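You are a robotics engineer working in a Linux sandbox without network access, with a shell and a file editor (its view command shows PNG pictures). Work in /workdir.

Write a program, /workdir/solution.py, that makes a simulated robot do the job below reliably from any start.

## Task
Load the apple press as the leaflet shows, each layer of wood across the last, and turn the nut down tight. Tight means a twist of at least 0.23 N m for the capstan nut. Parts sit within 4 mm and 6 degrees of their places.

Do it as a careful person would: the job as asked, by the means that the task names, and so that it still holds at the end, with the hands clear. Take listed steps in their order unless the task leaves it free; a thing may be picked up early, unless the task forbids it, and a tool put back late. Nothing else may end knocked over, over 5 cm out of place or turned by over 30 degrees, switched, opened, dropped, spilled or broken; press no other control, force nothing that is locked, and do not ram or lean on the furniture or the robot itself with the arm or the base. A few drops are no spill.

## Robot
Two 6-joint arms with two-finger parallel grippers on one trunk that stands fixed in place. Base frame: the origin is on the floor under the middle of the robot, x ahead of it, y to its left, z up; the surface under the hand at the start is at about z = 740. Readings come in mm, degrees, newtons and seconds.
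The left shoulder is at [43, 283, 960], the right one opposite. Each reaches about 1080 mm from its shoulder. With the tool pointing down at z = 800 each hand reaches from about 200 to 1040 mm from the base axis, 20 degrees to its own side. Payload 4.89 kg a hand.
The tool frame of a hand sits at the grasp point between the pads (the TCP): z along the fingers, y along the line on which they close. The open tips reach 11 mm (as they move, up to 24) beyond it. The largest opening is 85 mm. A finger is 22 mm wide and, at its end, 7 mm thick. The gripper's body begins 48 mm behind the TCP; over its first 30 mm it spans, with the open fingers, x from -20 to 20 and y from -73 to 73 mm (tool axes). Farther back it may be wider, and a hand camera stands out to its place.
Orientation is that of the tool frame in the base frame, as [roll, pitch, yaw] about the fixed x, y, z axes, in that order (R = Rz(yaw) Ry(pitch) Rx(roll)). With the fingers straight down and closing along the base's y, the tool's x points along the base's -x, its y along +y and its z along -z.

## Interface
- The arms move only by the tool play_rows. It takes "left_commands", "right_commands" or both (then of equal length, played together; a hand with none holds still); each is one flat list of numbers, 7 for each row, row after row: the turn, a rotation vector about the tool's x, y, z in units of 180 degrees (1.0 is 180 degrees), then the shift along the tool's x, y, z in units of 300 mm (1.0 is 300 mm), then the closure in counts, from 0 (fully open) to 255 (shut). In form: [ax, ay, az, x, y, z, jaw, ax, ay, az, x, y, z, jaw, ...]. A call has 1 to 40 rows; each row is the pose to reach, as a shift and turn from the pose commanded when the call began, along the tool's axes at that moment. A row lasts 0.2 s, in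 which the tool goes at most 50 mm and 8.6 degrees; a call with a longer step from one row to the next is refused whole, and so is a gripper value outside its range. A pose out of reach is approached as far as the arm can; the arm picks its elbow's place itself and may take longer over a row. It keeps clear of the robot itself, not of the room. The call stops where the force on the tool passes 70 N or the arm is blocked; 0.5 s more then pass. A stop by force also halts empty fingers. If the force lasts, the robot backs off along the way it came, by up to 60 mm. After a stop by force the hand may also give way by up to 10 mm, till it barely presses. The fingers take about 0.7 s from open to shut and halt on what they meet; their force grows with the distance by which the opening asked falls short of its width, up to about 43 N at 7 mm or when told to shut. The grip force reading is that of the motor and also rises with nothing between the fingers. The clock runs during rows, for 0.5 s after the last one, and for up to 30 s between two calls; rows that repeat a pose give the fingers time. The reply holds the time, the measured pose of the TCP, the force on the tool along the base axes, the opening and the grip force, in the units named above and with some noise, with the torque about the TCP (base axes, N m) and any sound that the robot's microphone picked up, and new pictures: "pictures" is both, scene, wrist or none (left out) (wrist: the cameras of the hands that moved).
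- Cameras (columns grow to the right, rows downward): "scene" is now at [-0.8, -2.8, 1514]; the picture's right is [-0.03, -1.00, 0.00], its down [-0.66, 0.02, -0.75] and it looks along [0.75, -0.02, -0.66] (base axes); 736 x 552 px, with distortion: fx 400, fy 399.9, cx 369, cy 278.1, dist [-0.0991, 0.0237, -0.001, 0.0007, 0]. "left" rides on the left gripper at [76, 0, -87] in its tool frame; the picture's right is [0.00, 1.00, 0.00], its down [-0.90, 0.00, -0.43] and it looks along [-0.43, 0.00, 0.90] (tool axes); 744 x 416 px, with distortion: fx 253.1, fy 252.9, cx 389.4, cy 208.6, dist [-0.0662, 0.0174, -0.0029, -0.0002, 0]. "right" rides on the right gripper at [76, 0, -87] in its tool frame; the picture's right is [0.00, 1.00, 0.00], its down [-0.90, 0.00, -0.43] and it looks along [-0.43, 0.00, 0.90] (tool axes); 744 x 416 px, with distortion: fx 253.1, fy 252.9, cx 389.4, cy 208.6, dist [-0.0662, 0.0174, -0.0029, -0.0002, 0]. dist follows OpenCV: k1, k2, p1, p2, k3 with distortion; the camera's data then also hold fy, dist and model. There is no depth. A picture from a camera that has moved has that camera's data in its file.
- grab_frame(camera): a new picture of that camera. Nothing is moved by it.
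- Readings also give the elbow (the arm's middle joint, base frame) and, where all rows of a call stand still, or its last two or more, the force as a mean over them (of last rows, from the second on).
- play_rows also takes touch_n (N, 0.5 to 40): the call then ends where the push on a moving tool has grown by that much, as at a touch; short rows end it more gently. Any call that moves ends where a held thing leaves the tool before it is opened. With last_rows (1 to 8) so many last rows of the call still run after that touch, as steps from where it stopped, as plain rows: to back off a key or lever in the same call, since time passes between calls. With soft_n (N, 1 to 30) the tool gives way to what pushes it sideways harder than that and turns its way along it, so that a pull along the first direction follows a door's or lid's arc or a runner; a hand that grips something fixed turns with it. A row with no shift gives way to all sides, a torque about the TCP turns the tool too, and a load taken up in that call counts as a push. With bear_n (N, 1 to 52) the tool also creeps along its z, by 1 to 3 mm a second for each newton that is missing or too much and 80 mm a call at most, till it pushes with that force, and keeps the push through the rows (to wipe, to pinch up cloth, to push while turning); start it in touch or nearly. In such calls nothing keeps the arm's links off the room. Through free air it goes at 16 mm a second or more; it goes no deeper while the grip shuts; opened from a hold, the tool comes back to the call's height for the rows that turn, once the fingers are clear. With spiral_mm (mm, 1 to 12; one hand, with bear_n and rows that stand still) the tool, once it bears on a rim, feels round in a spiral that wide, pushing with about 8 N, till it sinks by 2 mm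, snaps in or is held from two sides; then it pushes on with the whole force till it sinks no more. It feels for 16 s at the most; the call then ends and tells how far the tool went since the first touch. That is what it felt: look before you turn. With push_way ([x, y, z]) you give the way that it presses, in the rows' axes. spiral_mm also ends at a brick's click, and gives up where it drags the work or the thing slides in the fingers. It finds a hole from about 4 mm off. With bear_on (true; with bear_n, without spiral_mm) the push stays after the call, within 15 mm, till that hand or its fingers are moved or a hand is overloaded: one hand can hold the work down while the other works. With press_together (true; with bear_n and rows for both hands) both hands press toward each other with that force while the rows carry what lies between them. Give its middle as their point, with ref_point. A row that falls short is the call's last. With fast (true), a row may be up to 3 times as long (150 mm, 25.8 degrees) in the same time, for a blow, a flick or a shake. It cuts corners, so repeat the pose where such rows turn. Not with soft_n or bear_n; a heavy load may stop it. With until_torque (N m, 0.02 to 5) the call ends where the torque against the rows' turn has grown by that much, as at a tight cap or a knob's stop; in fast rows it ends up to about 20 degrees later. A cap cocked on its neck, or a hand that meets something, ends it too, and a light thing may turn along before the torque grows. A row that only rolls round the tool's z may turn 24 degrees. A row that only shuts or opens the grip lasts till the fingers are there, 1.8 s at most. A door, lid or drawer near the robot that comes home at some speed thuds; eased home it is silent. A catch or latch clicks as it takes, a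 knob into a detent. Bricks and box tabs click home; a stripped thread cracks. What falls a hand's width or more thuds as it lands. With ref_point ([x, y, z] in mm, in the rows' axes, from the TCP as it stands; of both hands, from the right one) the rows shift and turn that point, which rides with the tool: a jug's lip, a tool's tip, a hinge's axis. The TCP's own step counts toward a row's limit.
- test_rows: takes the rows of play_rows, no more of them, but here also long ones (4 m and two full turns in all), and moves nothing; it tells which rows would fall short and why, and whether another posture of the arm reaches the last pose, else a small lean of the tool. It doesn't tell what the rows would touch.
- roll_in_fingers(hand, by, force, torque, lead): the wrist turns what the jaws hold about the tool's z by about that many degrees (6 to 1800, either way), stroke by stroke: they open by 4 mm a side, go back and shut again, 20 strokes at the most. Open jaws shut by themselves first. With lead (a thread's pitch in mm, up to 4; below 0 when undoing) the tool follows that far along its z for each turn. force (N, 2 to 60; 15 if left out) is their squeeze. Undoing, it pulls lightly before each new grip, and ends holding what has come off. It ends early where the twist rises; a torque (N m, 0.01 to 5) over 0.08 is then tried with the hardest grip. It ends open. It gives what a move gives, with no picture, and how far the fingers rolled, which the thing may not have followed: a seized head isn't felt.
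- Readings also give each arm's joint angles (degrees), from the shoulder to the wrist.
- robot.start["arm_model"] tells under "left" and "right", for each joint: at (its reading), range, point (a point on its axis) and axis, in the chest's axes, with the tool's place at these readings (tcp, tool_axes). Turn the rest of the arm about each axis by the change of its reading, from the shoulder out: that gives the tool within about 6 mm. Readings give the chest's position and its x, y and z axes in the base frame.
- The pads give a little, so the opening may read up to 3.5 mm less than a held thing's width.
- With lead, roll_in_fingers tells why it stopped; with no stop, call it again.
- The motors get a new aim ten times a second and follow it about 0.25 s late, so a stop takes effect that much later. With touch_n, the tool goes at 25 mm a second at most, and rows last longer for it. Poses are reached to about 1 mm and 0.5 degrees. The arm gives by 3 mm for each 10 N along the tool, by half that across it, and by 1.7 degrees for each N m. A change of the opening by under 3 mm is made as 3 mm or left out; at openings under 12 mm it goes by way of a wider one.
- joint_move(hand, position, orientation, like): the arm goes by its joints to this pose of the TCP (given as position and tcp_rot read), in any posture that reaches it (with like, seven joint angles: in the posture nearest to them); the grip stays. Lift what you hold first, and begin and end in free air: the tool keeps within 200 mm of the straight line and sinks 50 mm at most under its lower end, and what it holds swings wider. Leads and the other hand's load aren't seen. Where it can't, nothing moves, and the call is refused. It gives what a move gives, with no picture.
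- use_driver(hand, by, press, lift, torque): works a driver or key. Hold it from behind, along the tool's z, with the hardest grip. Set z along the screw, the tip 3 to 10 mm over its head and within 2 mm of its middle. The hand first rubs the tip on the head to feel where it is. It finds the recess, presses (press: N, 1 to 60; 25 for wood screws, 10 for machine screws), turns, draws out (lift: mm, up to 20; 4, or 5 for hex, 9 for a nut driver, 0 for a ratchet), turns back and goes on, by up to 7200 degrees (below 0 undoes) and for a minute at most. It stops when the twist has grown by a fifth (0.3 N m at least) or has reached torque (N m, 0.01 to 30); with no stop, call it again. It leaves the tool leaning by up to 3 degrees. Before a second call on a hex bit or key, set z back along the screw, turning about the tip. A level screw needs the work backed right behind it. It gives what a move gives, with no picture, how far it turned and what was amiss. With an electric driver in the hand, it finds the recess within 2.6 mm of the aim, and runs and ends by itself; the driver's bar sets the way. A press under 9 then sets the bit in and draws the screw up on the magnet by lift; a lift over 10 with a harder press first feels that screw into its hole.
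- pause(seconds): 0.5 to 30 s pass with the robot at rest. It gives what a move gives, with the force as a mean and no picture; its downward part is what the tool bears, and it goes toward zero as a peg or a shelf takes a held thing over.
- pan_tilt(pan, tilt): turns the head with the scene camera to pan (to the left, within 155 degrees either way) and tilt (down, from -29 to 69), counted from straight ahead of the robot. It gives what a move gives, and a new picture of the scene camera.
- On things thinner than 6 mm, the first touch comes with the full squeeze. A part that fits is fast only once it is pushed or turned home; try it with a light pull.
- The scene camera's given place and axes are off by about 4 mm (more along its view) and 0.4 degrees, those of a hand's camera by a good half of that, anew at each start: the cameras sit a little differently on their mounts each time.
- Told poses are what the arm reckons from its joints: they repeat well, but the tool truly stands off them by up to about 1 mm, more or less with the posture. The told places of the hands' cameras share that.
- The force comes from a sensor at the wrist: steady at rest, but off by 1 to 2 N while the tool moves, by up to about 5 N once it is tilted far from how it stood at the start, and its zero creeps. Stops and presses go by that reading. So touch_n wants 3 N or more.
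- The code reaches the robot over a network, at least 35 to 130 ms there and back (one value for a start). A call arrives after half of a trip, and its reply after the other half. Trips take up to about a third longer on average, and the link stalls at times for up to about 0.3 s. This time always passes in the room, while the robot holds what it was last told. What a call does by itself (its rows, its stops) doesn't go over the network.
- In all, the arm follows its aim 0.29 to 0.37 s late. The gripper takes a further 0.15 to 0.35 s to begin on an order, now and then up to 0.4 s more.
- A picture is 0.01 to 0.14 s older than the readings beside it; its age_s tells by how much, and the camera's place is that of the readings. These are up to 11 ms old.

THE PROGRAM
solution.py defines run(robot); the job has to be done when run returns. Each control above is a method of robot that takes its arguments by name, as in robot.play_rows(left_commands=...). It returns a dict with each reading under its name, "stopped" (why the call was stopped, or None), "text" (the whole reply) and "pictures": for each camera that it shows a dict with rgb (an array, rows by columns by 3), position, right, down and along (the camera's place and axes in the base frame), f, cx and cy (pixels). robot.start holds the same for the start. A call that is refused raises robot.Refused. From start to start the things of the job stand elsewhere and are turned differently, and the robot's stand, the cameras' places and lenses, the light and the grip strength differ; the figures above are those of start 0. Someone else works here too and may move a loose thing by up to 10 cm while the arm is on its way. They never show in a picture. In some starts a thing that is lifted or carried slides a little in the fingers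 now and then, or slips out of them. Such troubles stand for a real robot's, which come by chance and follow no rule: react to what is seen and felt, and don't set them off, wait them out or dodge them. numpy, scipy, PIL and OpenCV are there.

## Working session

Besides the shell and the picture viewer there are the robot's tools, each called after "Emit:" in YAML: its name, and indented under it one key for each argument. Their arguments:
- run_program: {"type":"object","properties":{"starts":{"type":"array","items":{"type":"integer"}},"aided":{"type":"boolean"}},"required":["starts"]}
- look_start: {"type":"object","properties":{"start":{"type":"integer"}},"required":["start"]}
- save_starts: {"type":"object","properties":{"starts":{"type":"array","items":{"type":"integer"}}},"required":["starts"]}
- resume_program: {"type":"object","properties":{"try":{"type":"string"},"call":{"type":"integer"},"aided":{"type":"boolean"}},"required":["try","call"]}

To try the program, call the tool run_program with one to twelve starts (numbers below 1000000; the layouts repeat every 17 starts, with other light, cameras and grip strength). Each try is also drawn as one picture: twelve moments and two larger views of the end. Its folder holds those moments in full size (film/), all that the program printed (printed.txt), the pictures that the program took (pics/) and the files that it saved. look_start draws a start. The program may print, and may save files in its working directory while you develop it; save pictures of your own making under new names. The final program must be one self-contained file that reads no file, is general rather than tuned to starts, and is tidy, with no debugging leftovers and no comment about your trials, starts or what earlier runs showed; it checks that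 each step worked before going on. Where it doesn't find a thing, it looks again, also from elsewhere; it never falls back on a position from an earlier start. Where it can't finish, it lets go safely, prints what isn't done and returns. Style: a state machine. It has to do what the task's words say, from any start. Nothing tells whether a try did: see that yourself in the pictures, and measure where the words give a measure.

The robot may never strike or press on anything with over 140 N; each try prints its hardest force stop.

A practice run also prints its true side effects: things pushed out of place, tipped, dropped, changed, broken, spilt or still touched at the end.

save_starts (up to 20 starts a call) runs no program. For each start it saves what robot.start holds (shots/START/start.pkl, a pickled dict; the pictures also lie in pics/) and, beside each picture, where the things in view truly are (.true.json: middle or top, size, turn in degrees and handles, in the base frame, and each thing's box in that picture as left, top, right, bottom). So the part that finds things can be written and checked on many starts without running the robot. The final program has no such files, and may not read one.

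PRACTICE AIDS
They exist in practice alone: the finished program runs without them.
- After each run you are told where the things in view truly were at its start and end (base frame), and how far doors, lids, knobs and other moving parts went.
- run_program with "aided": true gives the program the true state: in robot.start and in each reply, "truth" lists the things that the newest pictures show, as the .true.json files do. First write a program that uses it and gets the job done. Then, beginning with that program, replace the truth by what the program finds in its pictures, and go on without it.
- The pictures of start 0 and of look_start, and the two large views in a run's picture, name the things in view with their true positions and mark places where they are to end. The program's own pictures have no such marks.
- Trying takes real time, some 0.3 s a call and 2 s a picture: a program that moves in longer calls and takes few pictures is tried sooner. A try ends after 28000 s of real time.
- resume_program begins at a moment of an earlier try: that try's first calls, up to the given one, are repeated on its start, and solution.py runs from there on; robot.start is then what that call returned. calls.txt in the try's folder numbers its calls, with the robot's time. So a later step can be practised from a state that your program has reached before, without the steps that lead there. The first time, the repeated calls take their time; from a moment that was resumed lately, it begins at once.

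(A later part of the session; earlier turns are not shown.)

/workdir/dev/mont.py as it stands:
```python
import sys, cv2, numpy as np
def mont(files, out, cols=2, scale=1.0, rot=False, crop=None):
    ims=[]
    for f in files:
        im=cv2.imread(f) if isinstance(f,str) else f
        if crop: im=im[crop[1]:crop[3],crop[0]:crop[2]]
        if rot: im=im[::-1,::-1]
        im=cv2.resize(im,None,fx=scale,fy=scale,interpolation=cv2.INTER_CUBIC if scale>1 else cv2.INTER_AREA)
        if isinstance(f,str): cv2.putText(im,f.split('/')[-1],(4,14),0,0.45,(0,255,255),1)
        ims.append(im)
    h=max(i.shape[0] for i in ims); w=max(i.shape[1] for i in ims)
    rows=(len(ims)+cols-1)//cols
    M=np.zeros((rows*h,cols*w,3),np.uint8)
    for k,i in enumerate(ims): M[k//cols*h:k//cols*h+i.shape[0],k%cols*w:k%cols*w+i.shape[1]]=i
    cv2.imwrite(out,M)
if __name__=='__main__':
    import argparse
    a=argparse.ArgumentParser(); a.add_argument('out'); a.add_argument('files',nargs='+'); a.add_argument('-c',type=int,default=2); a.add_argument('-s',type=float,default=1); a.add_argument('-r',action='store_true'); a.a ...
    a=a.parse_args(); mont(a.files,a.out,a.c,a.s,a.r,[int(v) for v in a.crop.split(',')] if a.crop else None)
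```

```bash
cd /workdir && cat src/60_plan.py; cat dev/data.py dev/plantest.py dev/tracer.py dev/build.py
```

```text
# ---------------------------------------------------------------------------------------------
# Planning: grips, routes and places to look from
# ---------------------------------------------------------------------------------------------

STANDOFF = 85.0
WITHDRAW = 32.0
OVER_PARTS = TABLE + 125
OVER_SPINDLE = TABLE + PAN.height


@dataclass(eq=False)
class Grip:
    """The tool's pose in a part's frame, the part's width there, and the opening to come with.

    askew: how far the pads stand off the part's faces. aside: where the part is let go, seen
    from its place, so that a finger in its hole keeps off the spindle.
    """
    pose: np.ndarray
    width: float
    opening: float
    cost: float
    askew: float
    aside: np.ndarray


def pinches(frame, width, cost, leans=(0,), gaps=(16, 8), rolls=(0, -8, 8, -15, 15), aside=np.eye(4)):
    """Grips with the fingertips no lower than the frame's origin, closing along its y."""
    for lean, gap, roll, flip in itertools.product(leans, gaps, rolls, (0, 180)):
        lift = 11 * math.sin(math.radians(abs(lean))) + width / 4 * math.sin(math.radians(abs(roll)))
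        tips = frame @ shift(z=lift) @ turn(Y, lean) @ turn(X, roll) @ turn(Z, flip)
        yield Grip(tips @ DOWN @ shift(z=-fingertip(width)), width, width + gap,
                   cost + (lean / 20) ** 2 + 2 * (gap < gaps[0]) + 1.2 * abs(roll), abs(roll), aside)


@lru_cache(None)
def grips_for(shape):
    leans = (0, -12, 12, -22, 22, -32, 32)
    spun = [turn(Z, spin) for spin in range(0, 360, 15)]
    kinds = {
        BAG: (pinches(spin @ shift(0, 41, 14) @ turn(X, -18), 48, 0, gaps=(12,), rolls=(0,),
                      aside=shift(*7 * spin[:3, 1])) for spin in spun),
        CAGE: (pinches(turn(Z, slat * CAGE.period) @ shift(72, 0, 69) @ turn(Z, 90), 11, 0,
                       gaps=(17,), rolls=(0, -8, 8)) for slat in range(22)),
        BOARD: (pinches(shift(x, 32, 12), 16, (x / 25) ** 2, leans) for x in range(-32, 33, 8)),
        BLOCK: (pinches(shift(x, 0, z), 22, (x / 25) ** 2 + z / 5, leans)
                for x in range(-36, 37, 9) for z in (4, 9)),
        BEAM: (pinches(shift(x, 0, z), 34, (x / 15) ** 2 + z / 5, leans)
               for x in range(-30, 31, 10) for z in (3.5, 8)),
        WASHER: (pinches(spin @ shift(-lean / 3, 0, 2.5), 42, abs(lean) / 5, (lean,), (14, 7), (0,))
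                 for spin in spun[:12] for lean in (0, -7, 7, -13, 13)),
        NUT: (pinches(turn(Z, spin) @ shift(z=5), 31, (spin / 20) ** 2, leans[:5], rolls=(0, -8, 8))
              for spin in (0, -14, 14, -28, 28))}
    return [grip for kind in kinds[shape] for grip in kind]


def lookalikes(shape, pose):
    """The poses in which a part would count as lying at this one."""
    period = 20 if shape in (WASHER, NUT) else shape.period
    return [pose @ turn(Z, k * period) for k in range(round(360 / period))]


def gaps_along(arm, poses, points, things):
    """How near the tool's points and the arm's links come to the table and to each thing."""
    poses = np.array(poses)
    points, links = carry(poses, points), arm.posture(poses)[2]
    gaps = [points[..., 2].min() - TABLE]
    for thing in things:
        gap = min(clearance(points, [thing], 30).min(),
                  clearance(links, [thing], 30 + LINK_RADIUS).min() - LINK_RADIUS)
        gaps.append(max(gap, 2) if thing.shape is CLOTH else gap - 3 * (thing.shape is LEAFLET))
    return np.array(gaps)


def crowding(arm, poses, width, things):
    """The cost of taking the hand through these poses; infinite if it would touch something."""
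    gaps = gaps_along(arm, poses, hand_points(round(width)), things)
    return np.inf if gaps.min() < 0.3 else np.maximum(10 / (gaps + 0.5) - 0.5, 0).sum()


def picking_cost(arm, thing, grip, things):
    tool = thing.pose @ grip.pose
    way_in = [backed(tool, distance) for distance in (0, 12, 30, 55)]
    way_out = [raised(tool, height) for height in (0, 20, 50)]
    return (crowding(arm, way_in, grip.opening, things)
            + crowding(arm, way_out, grip.width, [other for other in things if other is not thing]))


def placing_cost(arm, tool, width, things):
    way = [raised(tool, height) for height in (0, 12, 25, 40, 60, 85)]
    way += [raised(backed(tool, WITHDRAW), height) for height in (0, 30, 60)]
    return crowding(arm, way + [backed(tool, WITHDRAW / 2)], width + 5, things)


@dataclass(eq=False)
class Transfer:
    """Which arm takes which thing by which grip, and where the thing is set down."""
    arm: Arm
    thing: Thing
    grip: Grip
    target: np.ndarray
    cost: float = 0.0


def plan_transfer(arms, thing, targets, clear_height, things, shunned):
    """The cheapest way to bring the thing to one of the targets, coming down from clear_height."""
    if not targets:
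        return None
    grips = grips_for(thing.shape)
    picks = thing.pose @ np.array([grip.pose for grip in grips])
    places = np.array(targets)[:, None] @ np.array([grip.aside @ grip.pose for grip in grips])
    hovers = raised(places, clear_height - targets[0][2, 3])
    grip_costs = np.array([grip.cost + 4 * shunned.count(grip) for grip in grips])
    costs = np.array([grip_costs + arm.strain(picks) + 0.3 * arm.strain(raised(picks, 50))
                      + 0.3 * arm.strain(places) + arm.strain(hovers) for arm in arms])
    others = [other for other in things if other is not thing]
    pick = lru_cache(None)(lambda a, g: picking_cost(arms[a], thing, grips[g], things))
    best, tried = None, 0
    for flat in np.argsort(costs, axis=None):
        a, t, g = np.unravel_index(flat, costs.shape)
        limit = best.cost if best else np.inf
        if costs[a, t, g] >= limit or tried + pick.cache_info().currsize > (300 if best else 2500):
            break
        cost = costs[a, t, g] + pick(a, g)
        if cost < limit:
            tried += 1
            cost += placing_cost(arms[a], places[t, g], grips[g].width, others)
        if cost < limit:
            best = Transfer(arms[a], thing, grips[g], targets[t] @ grips[g].aside, cost)
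    return best


def resting_places(shape, things):
    """Poses on free patches of the slates, those that both arms reach most easily first."""
    others = [thing for thing in things if thing.shape is not SLATE]
    inset = np.linspace(-1, 1, 7) * (135 - shape.radius)
    spots = [slate.pose @ shift(x, y, SLATE.height) for slate in things if slate.shape is SLATE
             for x in inset for y in inset]
    free = [spot for spot in spots
            if clearance(raised(spot, 8)[None, :3, 3], others, 200)[0] > shape.radius + 20]
    free.sort(key=lambda spot: spot[0, 3] + abs(spot[1, 3]))
    return [spot @ turn(Z, yaw) @ shift(*-shape.middle[:2])
            for spot in free[::4][:4] for yaw in range(0, 360, 30)]


def plan_stroke(arms, nut, things, wanted):
    """The arm, grip and angle with which the nut can be turned farthest clockwise in one go."""
    grips = [grip for grip in grips_for(NUT) if not grip.askew]
    angles = np.arange(-5, wanted + 10, 5)
    tools = (nut.pose @ np.array([turn(Z, -angle) for angle in angles]))[None] \
        @ np.array([grip.pose for grip in grips])[:, None]
    options = []
    for arm in arms:
        strains, rolls = arm.strain(tools), arm.posture(tools)[1]
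        fine = np.isfinite(strains) & (abs(np.diff(rolls, prepend=rolls[:, :1])) < 90)
        fine &= np.isfinite(arm.strain(raised(tools, 10)))
        for grip, count, strain in zip(grips, np.cumprod(fine, 1).sum(1), strains[:, 1]):
            if count > 6:
                cost = 25 * grip.cost + 2 * strain + apart(arm.pose, nut.pose) / 5 - angles[count - 2]
                options.append((cost, arm, grip, angles[count - 2]))
    for _, arm, grip, angle in sorted(options, key=lambda option: option[0]):
        if picking_cost(arm, nut, grip, things) < 20:
            return arm, grip, angle
    raise Setback('the nut cannot be reached')


def plan_route(arm, goal, things, load=None):
    """Poses that lead the hand, and its load (a thing in the tool frame), round everything."""
    widths = [arm.width] if load else [arm.width, arm.opening]
    points = np.vstack([hand_points(round(width))[::3] for width in widths]
                       + ([carry(load.pose, load.shape.edges[::2, :3])] if load else []))
    ends = [arm.pose, goal]
    at_ends = np.minimum(*(gaps_along(arm, [end], points, things) for end in ends))
    lowest = [carry(end, points)[:, 2].min() for end in ends]
    floor = OVER_PARTS if apart(*ends) > 120 else min(lowest)
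    ways = itertools.product((0, 60, 130, 200), (0, 50, 110, 170), (0, 30), (0, 40))
    for inward, extra, about_tool, long_way in sorted(ways, key=sum):
        corners = [shift(*inward * arm.homeward(end)) @ raised(end, max(floor + extra - low, 0))
                   for end, low in zip(ends, lowest)]
        legs = [(arm.pose, corners[0], False), (*corners, long_way), (corners[1], goal, False)]
        axis = goal[:3, 2] if about_tool else Z
        poses = [pose for a, b, far_round in legs if far_round or not np.allclose(a, b)
                 for pose in glide(a, b, 30 if load else 45, 8, axis, far_round) + [b]] or [goal]
        if arm.can_follow(poses) and all(gaps_along(arm, poses, points, things)
                                         >= np.minimum(at_ends - 3, 22)):
            return poses
    raise Setback(f'no free way for the {arm.side} arm')


def plan_lookout(arms, point, distance, things, earlier=()):
    """An arm and a pose from which its camera sees the point, from another side than earlier views."""
    aim = shift(*-np.array([76 - 0.33 * distance, 0, -87 + 0.94 * distance]))
    poses = np.array([shift(*point) @ turn(Z, yaw) @ turn(Y, lean) @ turn(X, roll) @ DOWN @ aim
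                      for yaw in range(0, 360, 20) for lean in (0, -12, 12, -24, 24)
                      for roll in (0, -15, 15)])
    eyes = carry(poses, np.array([[76.0, 0, -87]]))[:, 0]
    sights = unit(eyes - point)
    common = 6 * (1 + poses[:, 2, 2]) + 8 * (1 - sights[:, 2])
    for view in earlier:
        common += 6 * np.exp(20 * (sights @ unit(view.pose[:3, 3] - point) - 1))
    costs = np.array([common + arm.strain(poses) + np.linalg.norm(poses[:, :3, 3] - arm.pose[:3, 3], axis=1) / 400
                      + abs(arm.posture(poses)[1] - arm.posture(arm.pose)[1]) / 200 for arm in arms])
    for flat in np.argsort(costs, axis=None)[:np.isfinite(costs).sum()]:
        a, k = np.unravel_index(flat, costs.shape)
        if gaps_along(arms[a], [poses[k]], hand_points(round(OPEN)), things).min() > 20:
            return arms[a], poses[k]
    raise Setback('no place to look from')
import json, glob, numpy as np, cv2, os, sys
sys.path.insert(0,'/workdir'); sys.path.insert(0,'/workdir/dev')
def pic(stem):
    stem=stem.replace('.png','').replace('.json','')
    d=json.load(open(stem+'.json')); d['rgb']=cv2.imread(stem+'.png')[...,::-1].copy(); return d
def survey_dir(k): return '/workdir/runs/%s_start%d/pics/'%('008' if k<12 else '009',k)
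def truth(k):
    out=[]
    for f in sorted(glob.glob('/workdir/shots/%d/pics/*.true.json'%k)):
        for t in json.load(open(f))['things']:
            if not any(o['name']==t['name'] and o['centre']==t['centre'] for o in out): out.append(t)
    return out
import pickle
import clean as S
from clean import *
NAMES={'apple press pan':'PAN','slatted cage':'CAGE','pomace bag':'BAG','half-moon board':'BOARD','press block':'BLOCK','cross beam':'BEAM','iron washer':'WASHER','capstan nut':'NUT','block board':'SLATE','cage board':'SLATE','apple press leaflet':'LEAFLET'}
def true_thing(t):
    sh=getattr(S,NAMES[t['name']]); c=np.array(t['centre'],float); yaw=t['yaw']
    if sh is S.PAN: yaw-=135
    if sh is S.BLOCK: yaw+=90
    if sh is S.LEAFLET: yaw-=90
    P=shift(*c)@turn(Z,yaw)@shift(0,-31.5 if sh is S.BOARD else 0,-t['size'][2]/2)
    th=Thing(sh,P); th.tilt=t['tilt']; th.raw=t; return th
def true_things(k): return [true_thing(t) for t in truth(k) if t['name'] in NAMES]
CAM=shift(75.6,0,-86.7); CAM[:3,:3]=np.array([[0,1,0],[-0.9028,0,-0.43],[-0.43,0,0.9028]]).T
def view(stem,mount=None,w=85):
    d=pic(stem); mount=np.zeros(9) if mount is None else mount
    if 'scene' in stem: v=View(d,mount)
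    else:
        t=View(d,mount).told; v=View(d,mount,t@inverse(CAM),w)
    v.name=stem; v.rgb=d['rgb']; return v
def survey(k,mounts=None):
    mounts=mounts or {h:np.zeros(9) for h in('left','right','scene')}
    V=[]
    for f in sorted(glob.glob(survey_dir(k)+'*.png')):
        b=os.path.basename(f)
        if b.startswith('000'): continue
        h=b[4:-4]; V.append(view(f,mounts[h],30 if b.startswith('012') else 85)); V[-1].hand=h
    return V,mounts
def overlay(v,things,others=(),scale=3,pad=25,crop=True,rot=True,mask=False,size=None):
    tr=[Trace(t,v,[o for o in others if o is not t],3) for t in things]
    px=np.vstack([t.pixels for t in tr])
    if len(px)==0: return np.zeros((10,10,3),np.uint8)
    lo=np.maximum(px.min(0)-pad,0).astype(int) if crop else np.zeros(2,int); hi=np.minimum(px.max(0)+pad,v.rgb.shape[1::-1]).astype(int) if crop else np.array(v.rgb.shape[1::-1])
    if size: scale=size/max(hi-lo)
    im=v.rgb[...,::-1].copy()
    if mask: im[v.free==0]=im[v.free==0]//2+np.array([90,40,0],np.uint8)
    im=cv2.resize(im[lo[1]:hi[1],lo[0]:hi[0]],None,fx=scale,fy=scale,interpolation=cv2.INTER_CUBIC)
    for p in px: cv2.circle(im,tuple(np.round(((p-lo+0.5)*scale-0.5)*8).astype(int)),8,(0,255,0),-1,cv2.LINE_AA,3)
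    return np.ascontiguousarray(im[::-1,::-1]) if rot and 'scene' not in getattr(v,'name','') else im
from mont import mont
def true_mounts(k):
    M=pickle.load(open('/workdir/dev/mounts2_0.5.pkl','rb')); f=np.r_[np.ones(6),-np.ones(3)]; return {'left':M[k,'left']*f,'right':M[k,'right']*f,'scene':np.zeros(9)}
def tensor(v):
    gx=cv2.Sobel(v.image/100,cv2.CV_32F,1,0,ksize=1)/2; gy=cv2.Sobel(v.image/100,cv2.CV_32F,0,1,ksize=1)/2
    return np.dstack([(gx*gx-gy*gy).sum(-1),2*(gx*gy).sum(-1)])
class FakeRobot:
    class Refused(Exception): pass
    def __init__(s,k): s.start=pickle.load(open('/workdir/shots/%d/start.pkl'%k,'rb'))
SHAPES={v.name:v for v in vars(S).values() if isinstance(v,Shape)}
def world(k): return [Thing(SHAPES[n],p,m) for n,p,m in pickle.load(open('/workdir/dev/world%d.pkl'%k,'rb'))]
import sys,time; sys.path.insert(0,'/workdir/dev')
from data import *
r=FakeRobot(0); arms=[Arm(r,'left'),Arm(r,'right')]
if len(sys.argv)<2:
  for a in arms: st,ro,L=a.posture(a.pose); print(st,ro,r.start[a.side+'_joint angles'],L[2],r.start[a.side+'_elbow'])

for k in map(int,sys.argv[1:]):
    W=world(k); J=Job(r); J.pan=W[0]; J.spout=[t for t in W if t.shape is SPOUT][0]
    J.loose=[t for t in W if t.shape in SEARCH_ORDER]; J.fixtures=[t for t in W if t.shape in(SLATE,RAILS,LEAFLET,CLOTH)]
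    out=[]; t0=time.time()
    while J.layers:
        try: J.choose()
        except Setback as e: out.append(str(e)); break
        p=J.transfer; g=p.grip; sh=p.thing.shape
        out.append('%s%s:%s%.0f(%.0f,%.0f%s)'%('VIA' if J.place is None else '',sh.name[:4],p.arm.side[0],p.cost,180-tilt_of(g.pose),g.opening-g.width,',a%d'%g.askew if g.askew else ''))
        if J.place is None: p.thing.pose=p.target; continue
        p.thing.pose=shift(*J.pan.pose[:3,3])@p.target@inverse(g.aside); J.loose.remove(p.thing); J.stack.append(p.thing); del J.layers[0][1][J.place]
        if not J.layers[0][1]: del J.layers[0]
    else:
        nut=J.stack[-1]; tot=0; n=0
        while tot<2160 and n<40:
            a,g,an=plan_stroke(J.arms,nut,J.things,335); nut.pose=nut.pose@turn(Z,-an)@shift(z=-an/180); a.pose=nut.pose@g.pose; tot+=an; n+=1
        out.append('strokes %d'%n)
    print(k,' '.join(out),round(time.time()-t0))


# ---- development tracer (appended by dev/build.py debug; never in the final file) ----
import os as _os, pickle as _pickle, time as _time, traceback as _tb, io as _io
_log = open('log.txt', 'w', buffering=1)
_S = dict(calls=0, truth=None, fresh=False, t=0.0)
def say(*a): print(*a, file=_log)
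def _r(v, n=1): return np.round(np.asarray(v, float), n).tolist()
def _pose(p): return f'{_r(p[:3, 3])} yaw {yaw_of(p):.1f} tilt {tilt_of(p):.1f}'
_NAMES = {'apple press pan': 'pan', 'slatted cage': 'cage', 'pomace bag': 'bag', 'half-moon board': 'half-moon board',
          'press block': 'block', 'cross beam': 'beam', 'iron washer': 'washer', 'capstan nut': 'nut'}
def _vs(thing):
    ts = [t for t in _S['truth'] or [] if _NAMES.get(t['name']) == thing.shape.name]
    if not ts: return ''
    c = carry(thing.pose, np.array([[0, 31.5 if thing.shape is BOARD else 0, thing.shape.height / 2]]))[0]
    t = min(ts, key=lambda t: np.linalg.norm(c - t['centre']))
    yaw = t['yaw'] + (90 if thing.shape is BLOCK else 0)
    dy = wrapped(yaw_of(thing.pose) - yaw, thing.shape.period) if thing.shape in (BOARD, BLOCK, BEAM, NUT) else 0
    return f" | ERR {_r(c - t['centre'])} dyaw {dy:.1f} true tilt {t['tilt']}"
class _Robot:
    def __init__(s, robot): s._r = robot; s.start = robot.start; s.Refused = robot.Refused
    def __getattr__(s, name):
        f = getattr(s._r, name)
        def call(**kw):
            _S['calls'] += 1
            try: r = f(**kw)
            except s.Refused as e:
                say(f"  #{_S['calls']} {name} REFUSED {e}"); raise
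            if r.get('pictures') and 'truth' in r: _S['truth'] = r['truth']['things'] if isinstance(r['truth'], dict) else r['truth']
            side = next((h for h in ('left', 'right') if h + '_commands' in kw or kw.get('camera') == h or kw.get('hand') == h), None)
            opts = {k: v for k, v in kw.items() if 'commands' not in k and k != 'pictures'}
            n = len(kw.get(f'{side}_commands', [])) // 7
            line = f"  #{_S['calls']} t{r.get('t', 0):.0f} {name[:4]} {n or ''} {opts or ''}"
            if side and name != 'grab_frame':
                line += f" {side[0]} {r[side + '_position']} {r[side + '_tcp_rot']} w{r[side + '_grip_width']} F{r.get(side + '_mean force', r[side + '_wrist_force'])} T{r[side + '_torque']}"
            extra = [l for l in r['text'].split('\n') if not l.startswith(('t:', 'left_', 'right_', 'chest', 'head', 'left joint', 'right joint', 'picture', 'truth')) and l.strip()]
            if name != 'grab_frame' and extra: line += ' !! ' + ' / '.join(extra)[:300]
            say(line)
            return r
        return call
_fit = fit
def fit(thing, views, others, spread, *a, **k):
    out = _fit(thing, views, others, spread, *a, **k)
    import sys
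    caller = sys._getframe(1).f_code.co_name
    if caller == 'find_parts' or not caller.startswith(('find', '<')):
        say(f'    fit[{caller}] {thing.shape.name} n{len(views)} m{out.match:.2f} moved {_r(out.middle - thing.middle)} {_pose(out.pose)}{_vs(out)}')
    return out
_SHAPES = {v.name: v for v in list(globals().values()) if isinstance(v, Shape)}
class _P(_pickle.Pickler):
    def persistent_id(s, o):
        if isinstance(o, Shape): return ('shape', o.name)
        if isinstance(o, View): return ('view',)
        if isinstance(o, Place): return ('place', PLACES.index(o))
        if isinstance(o, _Robot): return ('robot',)
        if isinstance(o, State): return ('state', o.name)
        if type(o).__name__ in ('Thing', 'Arm', 'Grip', 'Transfer', 'Scene') and id(o) not in s.busy:
            return None
    def reducer_override(s, o):
        if isinstance(o, type) and o.__name__ in ('Thing', 'Arm', 'Grip', 'Transfer', 'Scene'):
            return (str, ('class:' + o.__name__,))
        if type(o).__name__ in ('Thing', 'Arm', 'Grip', 'Transfer', 'Scene'):
            import types
            return (types.SimpleNamespace, (), dict(vars(o), _cls=type(o).__name__))
        return NotImplemented
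def _snapshot(job, state):
    with open(f"state_{_S['calls']:04d}_{state.name}.pkl", 'wb') as f:
        p = _P(f); p.busy = set(); p.dump((dict(vars(job)), state))
def _restore(path, robot):
    class U(_pickle.Unpickler):
        def persistent_load(s, k):
            return {'shape': lambda: _SHAPES[k[1]], 'view': lambda: None, 'place': lambda: PLACES[k[1]], 'robot': lambda: robot, 'state': lambda: State[k[1]]}[k[0]]()
    fields, state = U(open(path, 'rb')).load()
    seen = {}
    def conv(o):
        if id(o) in seen: return seen[id(o)]
        if hasattr(o, '_cls'):
            new = seen[id(o)] = object.__new__(globals()[o._cls])
            for k, v in vars(o).items():
                if k != '_cls': setattr(new, k, [] if k == 'views' else conv(v))
            return new
        if isinstance(o, list): return [conv(x) for x in o]
        if isinstance(o, tuple): return tuple(conv(x) for x in o)
        if isinstance(o, dict): return {k: conv(x) for k, x in o.items()}
        return o
    return conv(fields), state
def _wrap(state):
    inner = getattr(Job, state.name.lower())
    def method(self):
        c0 = _time.process_time()
        say(f"== {state.name} at call {_S['calls']}")
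        if state.name in ('CHOOSE', 'CARRY', 'CHECK', 'SCREW', 'TIGHTEN', 'RECOVER', 'SEARCH', 'APPROACH', 'SET_ASIDE', 'SURVEY'):
            try: _snapshot(self, state)
            except Exception as e: say('snapshot failed', repr(e))
        try: out = inner(self)
        except Setback as e:
            say('** SETBACK', e); raise
        if state.name in ('SURVEY', 'SEARCH'):
            say('   mounts', [_r(a.error, 2) for a in self.arms])
            for t in self.scene.things: say(f'   have {t.shape.name} m{t.match:.2f} {_pose(t.pose)}')
        if state.name == 'CHOOSE' and out is State.APPROACH:
            t = self.transfer
            say(f'   plan {t.thing.shape.name} {t.arm.side} cost {t.cost:.1f} place {self.place and PLACES.index(self.place)} grip at {_r(t.grip.pose[:3, 3])} lean {180 - tilt_of(t.grip.pose):.0f} askew {t.grip.askew} open {t.grip.opening}')
        if _time.process_time() - c0 > 3: say(f'   cpu {_time.process_time() - c0:.0f} s')
        return out
    setattr(Job, state.name.lower(), method)
for _state in State:
    if _state is not State.DONE: _wrap(_state)
def run(robot):
    robot = _Robot(robot)
    try:
        if robot.start.get('t', 0) > 0:
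            path = open('/workdir/dev/resume.txt').read().strip()
            fields, state = _restore(path, robot)
            _S['calls'] = int(_os.path.basename(path).split('_')[1])
            robot.start = dict(_pickle.load(open('/workdir/shots/0/start.pkl', 'rb')), **robot.start)
            job = Job(robot); vars(job).update(fields)
            job.run(state)
        else:
            Job(robot).run()
    except Exception:
        say(_tb.format_exc()); raise
import glob, sys
text='\n\n'.join(open(f).read().rstrip('\n')+'\n' for f in sorted(glob.glob('/workdir/src/*.py')))
open('/workdir/dev/clean.py','w').write(text)
if 'debug' in sys.argv: text+=open('/workdir/dev/tracer.py').read()
open('/workdir/solution.py','w').write(text)
```

```bash
cd /workdir && sed -n 1,330p src/70_job.py
```

```text
# ---------------------------------------------------------------------------------------------
# The job
# ---------------------------------------------------------------------------------------------

SEARCH_ORDER = (CAGE, BAG, NUT, BOARD, BEAM, BLOCK, WASHER)
BEAM_FROM_SPOUT = 135.0
NUT_SEAT, NUT_ON_TIP, THREAD_PITCH = 181.0, 193.0, 2.0
SEATED, TIGHT = 0.13, 0.34
MOST_ATTEMPTS, MOST_STROKES = 14, 45
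AWKWARD = 35.0
NUDGES = ((18, 72), (8, 74), (0, 76))  # the fingers' lean, and their distance from the spindle


@dataclass(eq=False)
class Place:
    """Where a part belongs: about the spindle, with x along the beam and z from the table."""
    layer: int
    shape: Shape
    pose: np.ndarray


PLACES = [
    Place(1, BAG, shift(z=40)),
    Place(2, BAG, shift(z=73)),
    Place(3, CAGE, shift(z=40)),
    Place(4, BOARD, shift(0, 0.5, 106)),
    Place(4, BOARD, shift(0, -0.5, 106) @ turn(Z, 180)),
    Place(5, BLOCK, shift(30, 0, 132) @ turn(Z, 90)),
    Place(5, BLOCK, shift(-30, 0, 132) @ turn(Z, 90)),
    Place(6, BEAM, shift(z=154)),
    Place(7, WASHER, shift(z=174)),
    Place(8, NUT, shift(z=NUT_ON_TIP))]


class State(Enum):
    SURVEY = auto()
    CHOOSE = auto()
    APPROACH = auto()
    GRASP = auto()
    CARRY = auto()
    LOWER = auto()
    RELEASE = auto()
    CHECK = auto()
    NUDGE = auto()
    SET_ASIDE = auto()
    SCREW = auto()
    TIGHTEN = auto()
    RECOVER = auto()
    SEARCH = auto()
    FINISH = auto()
    DONE = auto()


def misfit(thing, pose):
    """How far a thing is from a pose: across, in height, in turn and in tilt."""
    local = inverse(pose) @ thing.pose
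    offset = carry(local, thing.shape.middle[None])[0] - thing.shape.middle
    twist = wrapped(yaw_of(local), thing.shape.period) if thing.shape in (BOARD, BLOCK, BEAM) else 0
    return np.array([math.hypot(*offset[:2]), abs(offset[2]), abs(twist), tilt_of(local)])


class Scene:
    """What is known of the table: the press, the parts in their places, loose parts, the rest."""

    def __init__(self):
        self.pan = self.spout = None
        self.stack, self.loose, self.fixtures = {}, [], []

    @property
    def things(self):
        press = [self.pan, self.spout] if self.pan else []
        return [*press, *self.stack.values(), *self.loose, *self.fixtures]

    @property
    def frame(self):
        """The frame of PLACES."""
        return shift(*self.pan.pose[:3, 3]) @ turn(Z, yaw_of(self.spout.pose) + BEAM_FROM_SPOUT)

    @property
    def open_places(self):
        """The empty places of the lowest layer that has any."""
        empty = [place for place in PLACES if place not in self.stack]
        return [place for place in empty if place.layer == empty[0].layer]

    def missing(self, shape):
        return (sum(place.shape is shape and place not in self.stack for place in PLACES)
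                - sum(thing.shape is shape for thing in self.loose))

    def in_press(self, point):
        return self.pan is not None and math.dist(point[:2], self.pan.middle[:2]) < 110

    def lies_at(self, thing, place, lenient):
        across, high, twist, tilt = misfit(thing, self.frame @ place.pose)
        if place.shape is NUT:
            high = span(thing.pose[2, 3] - self.pan.pose[2, 3], NUT_SEAT, NUT_ON_TIP)
        if lenient or place.shape in (WASHER, NUT):
            return across < 3.5 and high < 5 and twist < 5 and tilt < 6
        return across < (3 if place.shape is BEAM else 2) and high < 4 and twist < 3 and tilt < 4

    def admit(self, lenient):
        """Count a loose part that lies at an open place as stacked. True if there was one."""
        for place, thing in itertools.product(self.open_places, self.loose):
            if thing.shape is place.shape and self.lies_at(thing, place, lenient):
                self.loose.remove(thing)
                self.stack[place] = thing
                print(f'The {thing.shape.name} is in its place.')
                return True
        return False

    def in_sight(self, thing, views):
        """Whether the views show enough of the thing's outline to judge it by."""
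        return any(len(trace.points) > 0.6 * len(outline(thing, trace.view.pose[:3, 3])[0])
                   for trace in traces_of(thing, best_views(thing, views, 3), self.things, 1))

    def has_gone(self, thing, views):
        return (self.in_sight(thing, views)
                and fit(thing, best_views(thing, views, 3), self.things, CLOSE).match < 0.33)

    def review_stack(self, views):
        """Count a part that has left its place, and all over it, as loose. True if none has."""
        for place, thing in self.stack.items():
            if self.in_sight(thing, views):
                seen = fit(thing, best_views(thing, views, 3), self.things, CLOSE)
                if seen.match < 0.33 or not self.lies_at(seen, place, lenient=True):
                    self.loose += [self.stack.pop(other) for other in list(self.stack)
                                   if other is place or other.layer > place.layer]
                    return False
        return True

    def follow_press(self, views, hidden_by=()):
        """Measure the pan again; what is on it goes along. False if it is not there."""
        pan = fit(self.pan, best_views(self.pan, views, 6), [*self.things, *hidden_by],
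                  (2, 2, 0.05, 0.02, 0.02, 0.02))
        if pan.match > 0.42:
            self.move_press(shift(*(pan.pose - self.pan.pose)[:2, 3]))
        return pan.match > 0.42

    def move_press(self, motion):
        on_it = [thing for thing in self.loose if self.in_press(thing.middle)]
        for thing in [self.pan, self.spout, *self.stack.values(), *on_it]:
            thing.pose = motion @ thing.pose

    def find_press(self, views):
        pan = find_pan(views)
        spout = find_spout(pan, views)
        if self.pan:
            self.move_press(spout.pose @ inverse(self.spout.pose))
        else:
            self.pan, self.spout = pan, spout

    def find_parts(self, views):
        """Measure the loose parts that the views show, and search for those that are missing."""
        for thing in [thing for thing in self.loose if self.in_sight(thing, views)]:
            seen = fit(thing, best_views(thing, views, 3), self.things, LYING)
            self.loose.remove(thing)
            self.loose += [seen] if is_real(seen) else []
        plan = Plan(views, *AREA)
        tops = [thing.pose[2, 3] + thing.shape.height for thing in self.stack.values()]
        for base in [TABLE + 5, TABLE + 40, *sorted(tops)[-1:]]:
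            for shape in SEARCH_ORDER:
                if self.missing(shape) > 0:
                    self.loose += plan.find(shape, self.missing(shape), self.things, base=base)

    def find_fixtures(self, overview, views):
        self.fixtures = []
        self.fixtures += Plan(views, *AREA).find(SLATE, 2, self.things, STANDING, TABLE, spare=20)
        self.fixtures += find_rails(self.fixtures, views, self.things)
        self.fixtures += find_leaflet(overview, views, self.things)
        self.fixtures += find_cloth([overview, *views], self.things)


class Job:
    """Each state is the method of its name, which returns the next state."""

    def __init__(self, robot):
        self.robot, self.scene = robot, Scene()
        self.arms = [Arm(robot, 'left'), Arm(robot, 'right')]
        self.transfer = self.place = self.load = self.suspect = None
        self.shunned = []
        self.attempts = self.retries = self.sweeps = self.strokes = self.most_stacked = 0
        self.tight = False

    def run(self, state=State.SURVEY):
        while state is not State.DONE:
            try:
                state = getattr(self, state.name.lower())()
            except Setback as setback:
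                print(f'{state.name.lower()}: {setback}')
                self.attempts += 1
                state = State.RECOVER if self.attempts < MOST_ATTEMPTS + 4 else State.FINISH

    # Moving and looking

    def travel(self, arm, goal, opening=OPEN):
        """Take an arm to the goal through free air, with the other arm out of the way."""
        if arm is not self.arm:
            self.travel(self.arm, self.arm.home)
            self.arm = arm
        arm.opening = 0 if self.load else opening
        arm.play(plan_route(arm, goal, self.scene.things, self.load))

    def look_at(self, point, distance, count=1, arms=None, earlier=()):
        views = []
        for _ in range(count):
            arm, pose = plan_lookout(arms or self.arms, point, distance, self.scene.things,
                                     [*earlier, *views])
            self.travel(arm, pose)
            views.append(arm.look())
        return views

    def sweep(self):
        """Views of the whole table from both hands; each sweep looks from other places."""
        back, inward, yaw = 70 * (self.sweeps % 3), 60 * (self.sweeps % 2), 40 * (self.sweeps % 3)
        self.sweeps += 1
        views = []
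        for arm in self.arms:
            for x, y in ((520, 430), (520, 150), (680, 150), (800, 150), (800, 430), (680, 430)):
                lean = turn(Y, -14 if x > 700 else 0) @ turn(Z, arm.sign * yaw)
                pose = shift(x - back, arm.sign * (y - inward), TABLE + 315) @ lean @ DOWN
                if np.isfinite(arm.strain(pose)):
                    self.travel(arm, pose)
                    views.append(arm.look())
        return views

    def lift(self, height):
        if height > 1 and self.arm.feel(raised(self.arm.pose, height), touch=15):
            raise Setback(f'the {self.load.shape.name} is caught')

    def lift_clear(self):
        """Lift the held part off the table, or off the spindle."""
        pose = self.arm.pose @ self.load.pose
        on_press = self.scene.in_press(pose[:3, 3])
        self.lift((OVER_SPINDLE + 8 if on_press else TABLE + 45) - pose[2, 3])

    def let_go(self):
        self.load = None
        self.arm.grip(self.arm.width + 5)
        self.arm.move(backed(self.arm.pose, WITHDRAW), step=6)
        self.rise()

    def rise(self):
        """Lift the empty hand, as far as it reaches, until its fingers are over the parts."""
        arm = self.arm
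        level = OVER_SPINDLE + 8 if self.scene.in_press(arm.pose[:3, 3]) else OVER_PARTS
        height = level - carry(arm.pose, hand_points(round(arm.width)))[:, 2].min()
        way = glide(arm.pose, raised(arm.pose, height), 15) if height > 1 else []
        way = list(itertools.takewhile(lambda pose: arm.posture(pose)[0] < FULL_STRETCH, way))
        arm.play(way + way[-1:])

    # The held part

    def measure_load(self, view):
        """See where the held part sits in the fingers."""
        tool, askew = self.arm.pose, self.transfer.grip.askew
        expected = Thing(self.load.shape, tool @ self.load.pose)
        held = fit(expected, [view], [], (2, 0.7, 1, 1.5 + askew, 3, 2), tool[:3, :3])
        slid = fit(expected, [view], [], (8, 2, 8, 4 + askew, 12, 5), tool[:3, :3], tries=4000)
        held = slid if slid.match > held.match + 0.04 else held
        if held.match < 0.33:
            raise Setback(f'the {held.shape.name} is not seen in the fingers')
        self.load = Thing(held.shape, inverse(tool) @ held.pose)
        return held

    def aim(self):
        """The tool pose that puts the held part on its target, as level as there is room for."""
        load, grip = self.load, self.transfer.grip
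        target = shift(*self.scene.pan.pose[:3, 3]) @ self.transfer.target
        planned = target @ grip.pose @ load.pose
        if load.shape in (BAG, WASHER):
            target = target @ turn(Z, yaw_of(inverse(target) @ planned))
        slant = turn_vector(inverse(target) @ planned)
        for share in (1, 0.5, 0) if load.shape is BAG else (0, 0.5):
            tool = target @ turn(slant * (1, 1, 0), share) @ inverse(load.pose)
            if np.isfinite(placing_cost(self.arm, raised(tool, 3), grip.width, self.scene.things)):
                return tool
        raise Setback(f'the {load.shape.name} has slid too far in the fingers')

    def hover(self):
        """The pose over the spindle from which the held part is let down."""
        tool = self.aim()
        heights = OVER_SPINDLE + np.array([28, 20, 14, 9, 5]) - carry(
            tool @ self.load.pose, self.load.shape.edges[:, :3])[:, 2].min()
        return next((raised(tool, height) for height in heights
                     if self.arm.strain(raised(tool, height)) < 5), raised(tool, heights[-1]))

    # States: finding the parts

    def survey(self):
        """Look over the whole table, and correct the hand cameras by the pan."""
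        for arm in self.arms[::-1]:
            self.travel(arm, arm.home)
        overview = View(self.robot.pan_tilt(pan=0, tilt=42)['pictures']['scene'], np.zeros(9))
        views = self.sweep()
        if not self.scene.pan:
            pan = find_pan(views)
            for arm, spread in zip(self.arms, (STANDING, FIXED)):
                calibrate(arm.error, [view for view in views if view.error is arm.error], pan, spread)
        self.scene.find_press(views)
        self.scene.review_stack(views)
        self.scene.find_parts(views)
        self.scene.find_fixtures(overview, views)
        return self.all_found()

    def search(self):
        """Look afresh at the press and round the spot where something was amiss."""
        scene, spot, self.suspect = self.scene, np.r_[self.suspect[:2], TABLE + 30], None
        views = self.look_at(spot, 340, count=3)
        if not scene.in_press(spot):
            views += self.look_at(scene.pan.middle, 260)
        if not scene.follow_press(views):
            scene.find_press(views)
        scene.find_parts(views)
        if not scene.review_stack(views):
            scene.find_parts(views)
        return self.all_found()

    def all_found(self):
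        for shape in SEARCH_ORDER:
            if self.scene.missing(shape) > 0:
                raise Setback(f'a {shape.name} is not found')
        return State.CHOOSE

    def choose(self):
        """Count what lies in its place, then decide what to move next."""
        scene = self.scene
        while scene.admit(lenient=self.attempts > 2):
            if len(scene.stack) > self.most_stacked:
                self.most_stacked, self.attempts, self.shunned = len(scene.stack), 0, []
        places, self.attempts = scene.open_places, self.attempts + 1
```

```bash
cd /workdir && sed -n 330,620p src/70_job.py
```

```text
        places, self.attempts = scene.open_places, self.attempts + 1
        if not places:
            return State.SCREW
        if self.attempts > MOST_ATTEMPTS:
            return State.FINISH
        strays = sorted((thing for thing in scene.loose if scene.in_press(thing.middle)),
                        key=lambda thing: -thing.middle[2])
        if len(strays) > 1 or strays and strays[0].shape is not places[0].shape:
            self.transfer, self.place = self.plan_aside(strays[0]), None
        elif strays and strays[0].shape is BAG and self.attempts < 6 and all(
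                misfit(strays[0], scene.frame @ places[0].pose) < (14, 4, 1, 5)):
            self.transfer.thing, self.place = strays[0], places[0]
            return State.NUDGE
        else:
            self.plan_placing(strays or [part for part in scene.loose
                                         if part.shape is places[0].shape], places)
        if not self.transfer:
            raise Setback(f'no way is found to take the {(strays or places)[0].shape.name}')
        return State.APPROACH

    def plan_aside(self, part):
        spots = resting_places(part.shape, self.scene.things)
        return plan_transfer(self.arms, part, spots, TABLE + 60, self.scene.things, self.shunned)

    def plan_placing(self, parts, places):
        """Plan a transfer into the press or, if none is good, to a spot that is handier."""
        scene = self.scene
        plans = {(i, j): plan_transfer(self.arms, part, lookalikes(part.shape, scene.frame @ place.pose),
                                       OVER_SPINDLE + 10, scene.things, self.shunned)
                 for i, part in enumerate(parts) for j, place in enumerate(places)}
        costs = {pair: min(plan.cost, AWKWARD) if plan else AWKWARD for pair, plan in plans.items()}
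        i, j = min(costs, key=lambda pair: 1.01 * costs[pair] + costs.get((1 - pair[0], 1 - pair[1]), 0))
        self.transfer, self.place = plans[i, j], places[j]
        detour = costs[i, j] >= AWKWARD and self.plan_aside(parts[i])
        if detour and (not self.transfer or detour.cost + 10 < self.transfer.cost):
            self.transfer, self.place = detour, None
        elif self.transfer:
            self.transfer.target = shift(*-scene.pan.pose[:3, 3]) @ self.transfer.target

    # States: moving a part

    def approach(self):
        """Come to the part and see that it and its neighbours still lie as they did."""
        scene, arm, thing, grip = self.scene, self.transfer.arm, self.transfer.thing, self.transfer.grip
        self.suspect = thing.middle
        hover = backed(thing.pose @ grip.pose, STANDOFF)
        if np.isfinite(arm.strain(hover)) and crowding(arm, [hover], OPEN, scene.things) < 1:
            self.travel(arm, hover)
            views = [arm.look()]
        else:
            views = self.look_at(thing.middle, 220, arms=[arm])
        seen = fit(thing, views, scene.things, (2.5, 2.5, 1.5, 2, 2, 3))
        if seen.match < 0.4 or math.dist(seen.middle, thing.middle) > 4:
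            raise Setback(f'the {thing.shape.name} is not where it was')
        for other in scene.loose:
            if apart(other.pose, thing.pose) < 260 and scene.has_gone(other, views):
                self.suspect = other.middle
                raise Setback(f'a {other.shape.name} is not where it was')
        if math.dist(seen.middle, thing.middle) < 1.5:
            seen = fit(seen, thing.views + views, scene.things, (2, 2, 2, 3, 3, 2))
        thing.pose, thing.views = seen.pose, seen.views
        self.shunned.append(grip)
        if not np.isfinite(picking_cost(arm, thing, grip, scene.things)):
            return State.CHOOSE
        return State.GRASP

    def grasp(self):
        arm, thing, grip = self.transfer.arm, self.transfer.thing, self.transfer.grip
        tool = thing.pose @ grip.pose
        self.travel(arm, backed(tool, 45), grip.opening)
        arm.grip(grip.opening)
        if arm.feel(tool) and apart(arm.pose, tool) > 2.5:
            raise Setback(f'the fingers met something on the way to the {thing.shape.name}')
        if thing.shape is WASHER:
            self.feel_for_ground(tool, grip)
        arm.grip(0)
        if abs(arm.width - grip.width) > 3.5 + grip.askew / 4:
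            raise Setback(f'the {thing.shape.name} is not between the fingers')
        self.scene.loose.remove(thing)
        self.load, self.retries = Thing(thing.shape, inverse(arm.pose) @ thing.pose), 0
        self.lift_clear()
        return State.CARRY if self.place else State.SET_ASIDE

    def feel_for_ground(self, tool, grip):
        """Bring the fingers to where, once shut, they just clear what a thin part lies on."""
        growth = fingertip(grip.width) - fingertip(grip.opening)
        self.arm.feel(backed(tool, -growth - 3.5), step=1, touch=4)
        self.arm.move(backed(self.arm.pose, growth + 1))

    def carry(self):
        """Bring the part over the spindle, and see it and the pan in one picture."""
        arm, hover = self.arm, self.hover()
        if math.dist(arm.pose[:2, 3], hover[:2, 3]) > 40:
            self.travel(arm, shift(*(self.load.shape.radius + 30) * arm.homeward(hover)) @ hover)
            self.measure_load(arm.look())
        hover = self.hover()
        arm.move(raised(arm.pose, max(hover[2, 3] - arm.pose[2, 3], 0)))
        if arm.feel(hover):
            raise Setback(f'the {self.load.shape.name} met something over the press')
        view = arm.look()
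        if not self.scene.follow_press([view], [self.measure_load(view)]):
            raise Setback('the pan is not where it was')
        return State.LOWER

    def lower(self):
        """Let the part down by touch, and set it right if it did not arrive as it should."""
        arm, shape = self.arm, self.load.shape
        for _ in range(4):
            tool = self.aim()
            part = tool @ self.load.pose
            outside = shift(*1.5 * (shape is BOARD) * part[:3, 1]) @ tool
            height, tip = arm.pose[2, 3] - tool[2, 3], OVER_SPINDLE - part[2, 3]
            arm.move(raised(outside, height), step=5)
            stages = [(outside, tip + 2, 5), (outside, tip - 8, 2), (outside, 6, 5), (tool, -2, 2)]
            for way, level, step in stages:
                if -3 < level < height - 1 and arm.feel(raised(way, level), step):
                    break
            view = arm.look()
            across, high, twist, tilt = misfit(self.measure_load(view), part)
            if across < 1.6 and twist < 2.5 and tilt < 5 and high < (11 if shape is BAG else 3):
                return State.RELEASE
            self.lift(5)
        raise Setback(f'the {shape.name} does not go down')

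    def release(self):
        thing = Thing(self.load.shape, self.arm.pose @ self.load.pose)
        self.scene.loose.append(thing)
        self.transfer.thing, self.suspect = thing, thing.middle
        self.let_go()
        return State.CHECK

    def check(self):
        """See where the part came to lie, and that those under it have stayed in their places."""
        scene, thing, views = self.scene, self.transfer.thing, []
        thing.pose = shift(*thing.pose[:2, 3], (scene.frame @ self.place.pose)[2, 3]) \
            @ turn(Z, yaw_of(thing.pose))
        for spread in ((3, 3, 0.5, 1, 1, 3), (5, 5, 3, 4, 4, 6)):
            views += self.look_at(scene.pan.middle + 60 * Z, 230, arms=[self.arm], earlier=views)
            if not scene.follow_press(views):
                raise Setback('the pan is not where it was')
            seen = fit(thing, views, scene.things, spread)
            if seen.match > 0.45 and (thing.shape is BAG or scene.lies_at(seen, self.place, False)):
                break
        thing.pose, thing.views = seen.pose, views
        if seen.match < 0.4:
            raise Setback(f'the {thing.shape.name} is not seen at its place')
        if not scene.review_stack(views):
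            raise Setback('a part has left its place')
        return State.CHOOSE

    def nudge(self):
        """Push a bag to the middle with the shut fingers."""
        bag, centre = self.transfer.thing, self.scene.pan.middle
        x, y, _ = bag.middle - centre
        side = shift(*centre[:2], bag.pose[2, 3]) @ turn(Z, math.degrees(math.atan2(y, x)))
        options = []
        for arm, (lean, radius), flip in itertools.product(self.arms, NUDGES, (90, 270)):
            end = backed(side @ shift(radius, 0, 13) @ turn(Y, lean) @ turn(Z, flip) @ DOWN, fingertip(0))
            start = shift(*(math.hypot(x, y) + 6) * side[:3, 0]) @ end
            above = raised(start, 70)
            cost = (arm.strain(end) + arm.strain(above) - lean / 4 + 3 * (arm is not self.arm)
                    + crowding(arm, [start, raised(start, 35), above], 0, self.scene.things))
            options.append((cost, arm, above, start, end))
        cost, arm, above, start, end = min(options, key=lambda option: option[0])
        if not np.isfinite(cost):
            raise Setback('the bag cannot be pushed to the middle')
        self.travel(arm, above, 0)
        arm.grip(0)
        if not arm.feel(start):
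            arm.feel(end, step=1.5, touch=10)
            bag.pose = shift(-x, -y) @ bag.pose
            arm.move(start, step=5)
        self.rise()
        return State.CHECK

    def set_aside(self):
        """Put the held part down on a free patch, by touch, and look for it afresh."""
        arm, load, things = self.arm, self.load, self.scene.things
        spots = resting_places(load.shape, things) + [self.transfer.thing.pose]
        costs = [arm.strain(tool) + arm.strain(raised(tool, 50))
                 + placing_cost(arm, raised(tool, 3), arm.width, things)
                 for tool in np.array(spots) @ inverse(load.pose)]
        costs[-1] += AWKWARD
        spot = spots[np.argmin(costs)]
        self.travel(arm, raised(spot @ inverse(load.pose), 50))
        self.put_down()
        self.scene.loose.append(Thing(load.shape, spot))
        self.suspect = spot[:3, 3]
        return State.SEARCH

    def put_down(self):
        """Lower the held part straight down until it meets something, and let it go."""
        self.arm.feel(raised(self.arm.pose, TABLE + 20 - self.arm.pose[2, 3]), step=2.5)
        self.let_go()

    # States: the nut

    @property
    def nut(self):
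        return self.scene.stack[PLACES[-1]]

    def grip_nut(self, wanted):
        """Take the nut for a stroke of up to the wanted angle. Gives the angle that is free."""
        scene, nut, self.suspect = self.scene, self.nut, self.nut.middle
        arm, grip, angle = plan_stroke(self.arms, nut, scene.things, wanted)
        self.travel(arm, backed(nut.pose @ grip.pose, WITHDRAW + 4), grip.opening)
        seen = fit(nut, [arm.look()], scene.things, (0.5, 0.5, 2, 1, 1, 5))
        if seen.match < 0.4:
            raise Setback('the nut is not seen on the spindle')
        nut.pose = shift(*scene.pan.pose[:2, 3], seen.pose[2, 3]) @ turn(Z, yaw_of(seen.pose))
        tool = nut.pose @ grip.pose
        arm.move(backed(tool, WITHDRAW))
        if arm.feel(tool) and apart(arm.pose, tool) > 2.5:
            raise Setback('the fingers met something on the way to the nut')
        arm.idle_torque = arm.torque_about(scene.pan.middle)
        arm.grip(0)
        if abs(arm.width - grip.width) > 3.5:
            raise Setback('the nut is not between the fingers')
        return angle

    def turn_nut(self, angle, press=0.0, rests=0, **options):
        """Turn the gripped nut clockwise about the spindle, following the thread down."""
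        arm, start = self.arm, self.arm.pose
        steps = np.linspace(0, angle, math.ceil(angle / 7.5) + 1)[1:].tolist() + [angle] * rests
        stopped = arm.play([nudged(start, np.r_[0, 0, -press - THREAD_PITCH * step / 360, 0, 0, -step],
                                   self.scene.pan.middle) for step in steps], **options)
        sunk = THREAD_PITCH * angle / 360 * (not stopped)
        self.nut.pose = raised(self.nut.pose, -sunk) @ turn(Z, yaw_of(arm.pose @ inverse(start)))
        return stopped

    def screw(self):
        """One stroke of the nut on its way down."""
        self.strokes += 1
        if self.strokes > MOST_STROKES:
            return State.FINISH
        angle = self.grip_nut(335)
        height = self.nut.pose[2, 3] - self.scene.pan.pose[2, 3]
        stopped = self.turn_nut(angle, press=1.2 * (height > NUT_ON_TIP - 3), until_torque=SEATED)
        self.let_go()
        return State.TIGHTEN if stopped and height < NUT_SEAT + 5 else State.SCREW

    def tighten(self):
        """Turn on in small steps until the twist that remains at rest is high enough."""
        arm_angle = self.grip_nut(120)
        for _ in range(int(arm_angle / 4)):
            self.turn_nut(4, rests=5)
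            twist = self.arm.torque_about(self.scene.pan.middle) - self.arm.idle_torque
            if twist >= TIGHT:
                self.tight = True
                print(f'The nut is tight, at {twist:.2f} N m.')
                break
        self.let_go()
        return State.FINISH if self.tight else State.SCREW

    # States: setbacks and the end

    def recover(self):
        """Come clear after a setback: try again with what is still held, or look what happened."""
        arm = self.arm
        if self.load and arm.width > 4:
            self.lift_clear()
            self.retries += 1
            again = self.place and self.retries < 2 and self.attempts < MOST_ATTEMPTS
            return State.CARRY if again else State.SET_ASIDE
        if self.load:
            self.suspect, self.load = (arm.pose @ self.load.pose)[:3, 3], None
        if arm.width < OPEN - 5:
            self.let_go()
        if self.tight or self.attempts > MOST_ATTEMPTS:
            return State.FINISH
        return State.SURVEY if self.suspect is None else State.SEARCH

    def finish(self):
        with suppress(Setback):
            if self.load:
                self.put_down()
        for arm in (self.arm, *self.arms):
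            with suppress(Setback):
                self.travel(arm, arm.home)
        if not self.tight:
            left = [f'placing a {place.shape.name}' for place in PLACES if place not in self.scene.stack]
            print('Not done:', ', '.join(left + ['tightening the nut']))
        return State.DONE


def run(robot):
    Job(robot).run()
```

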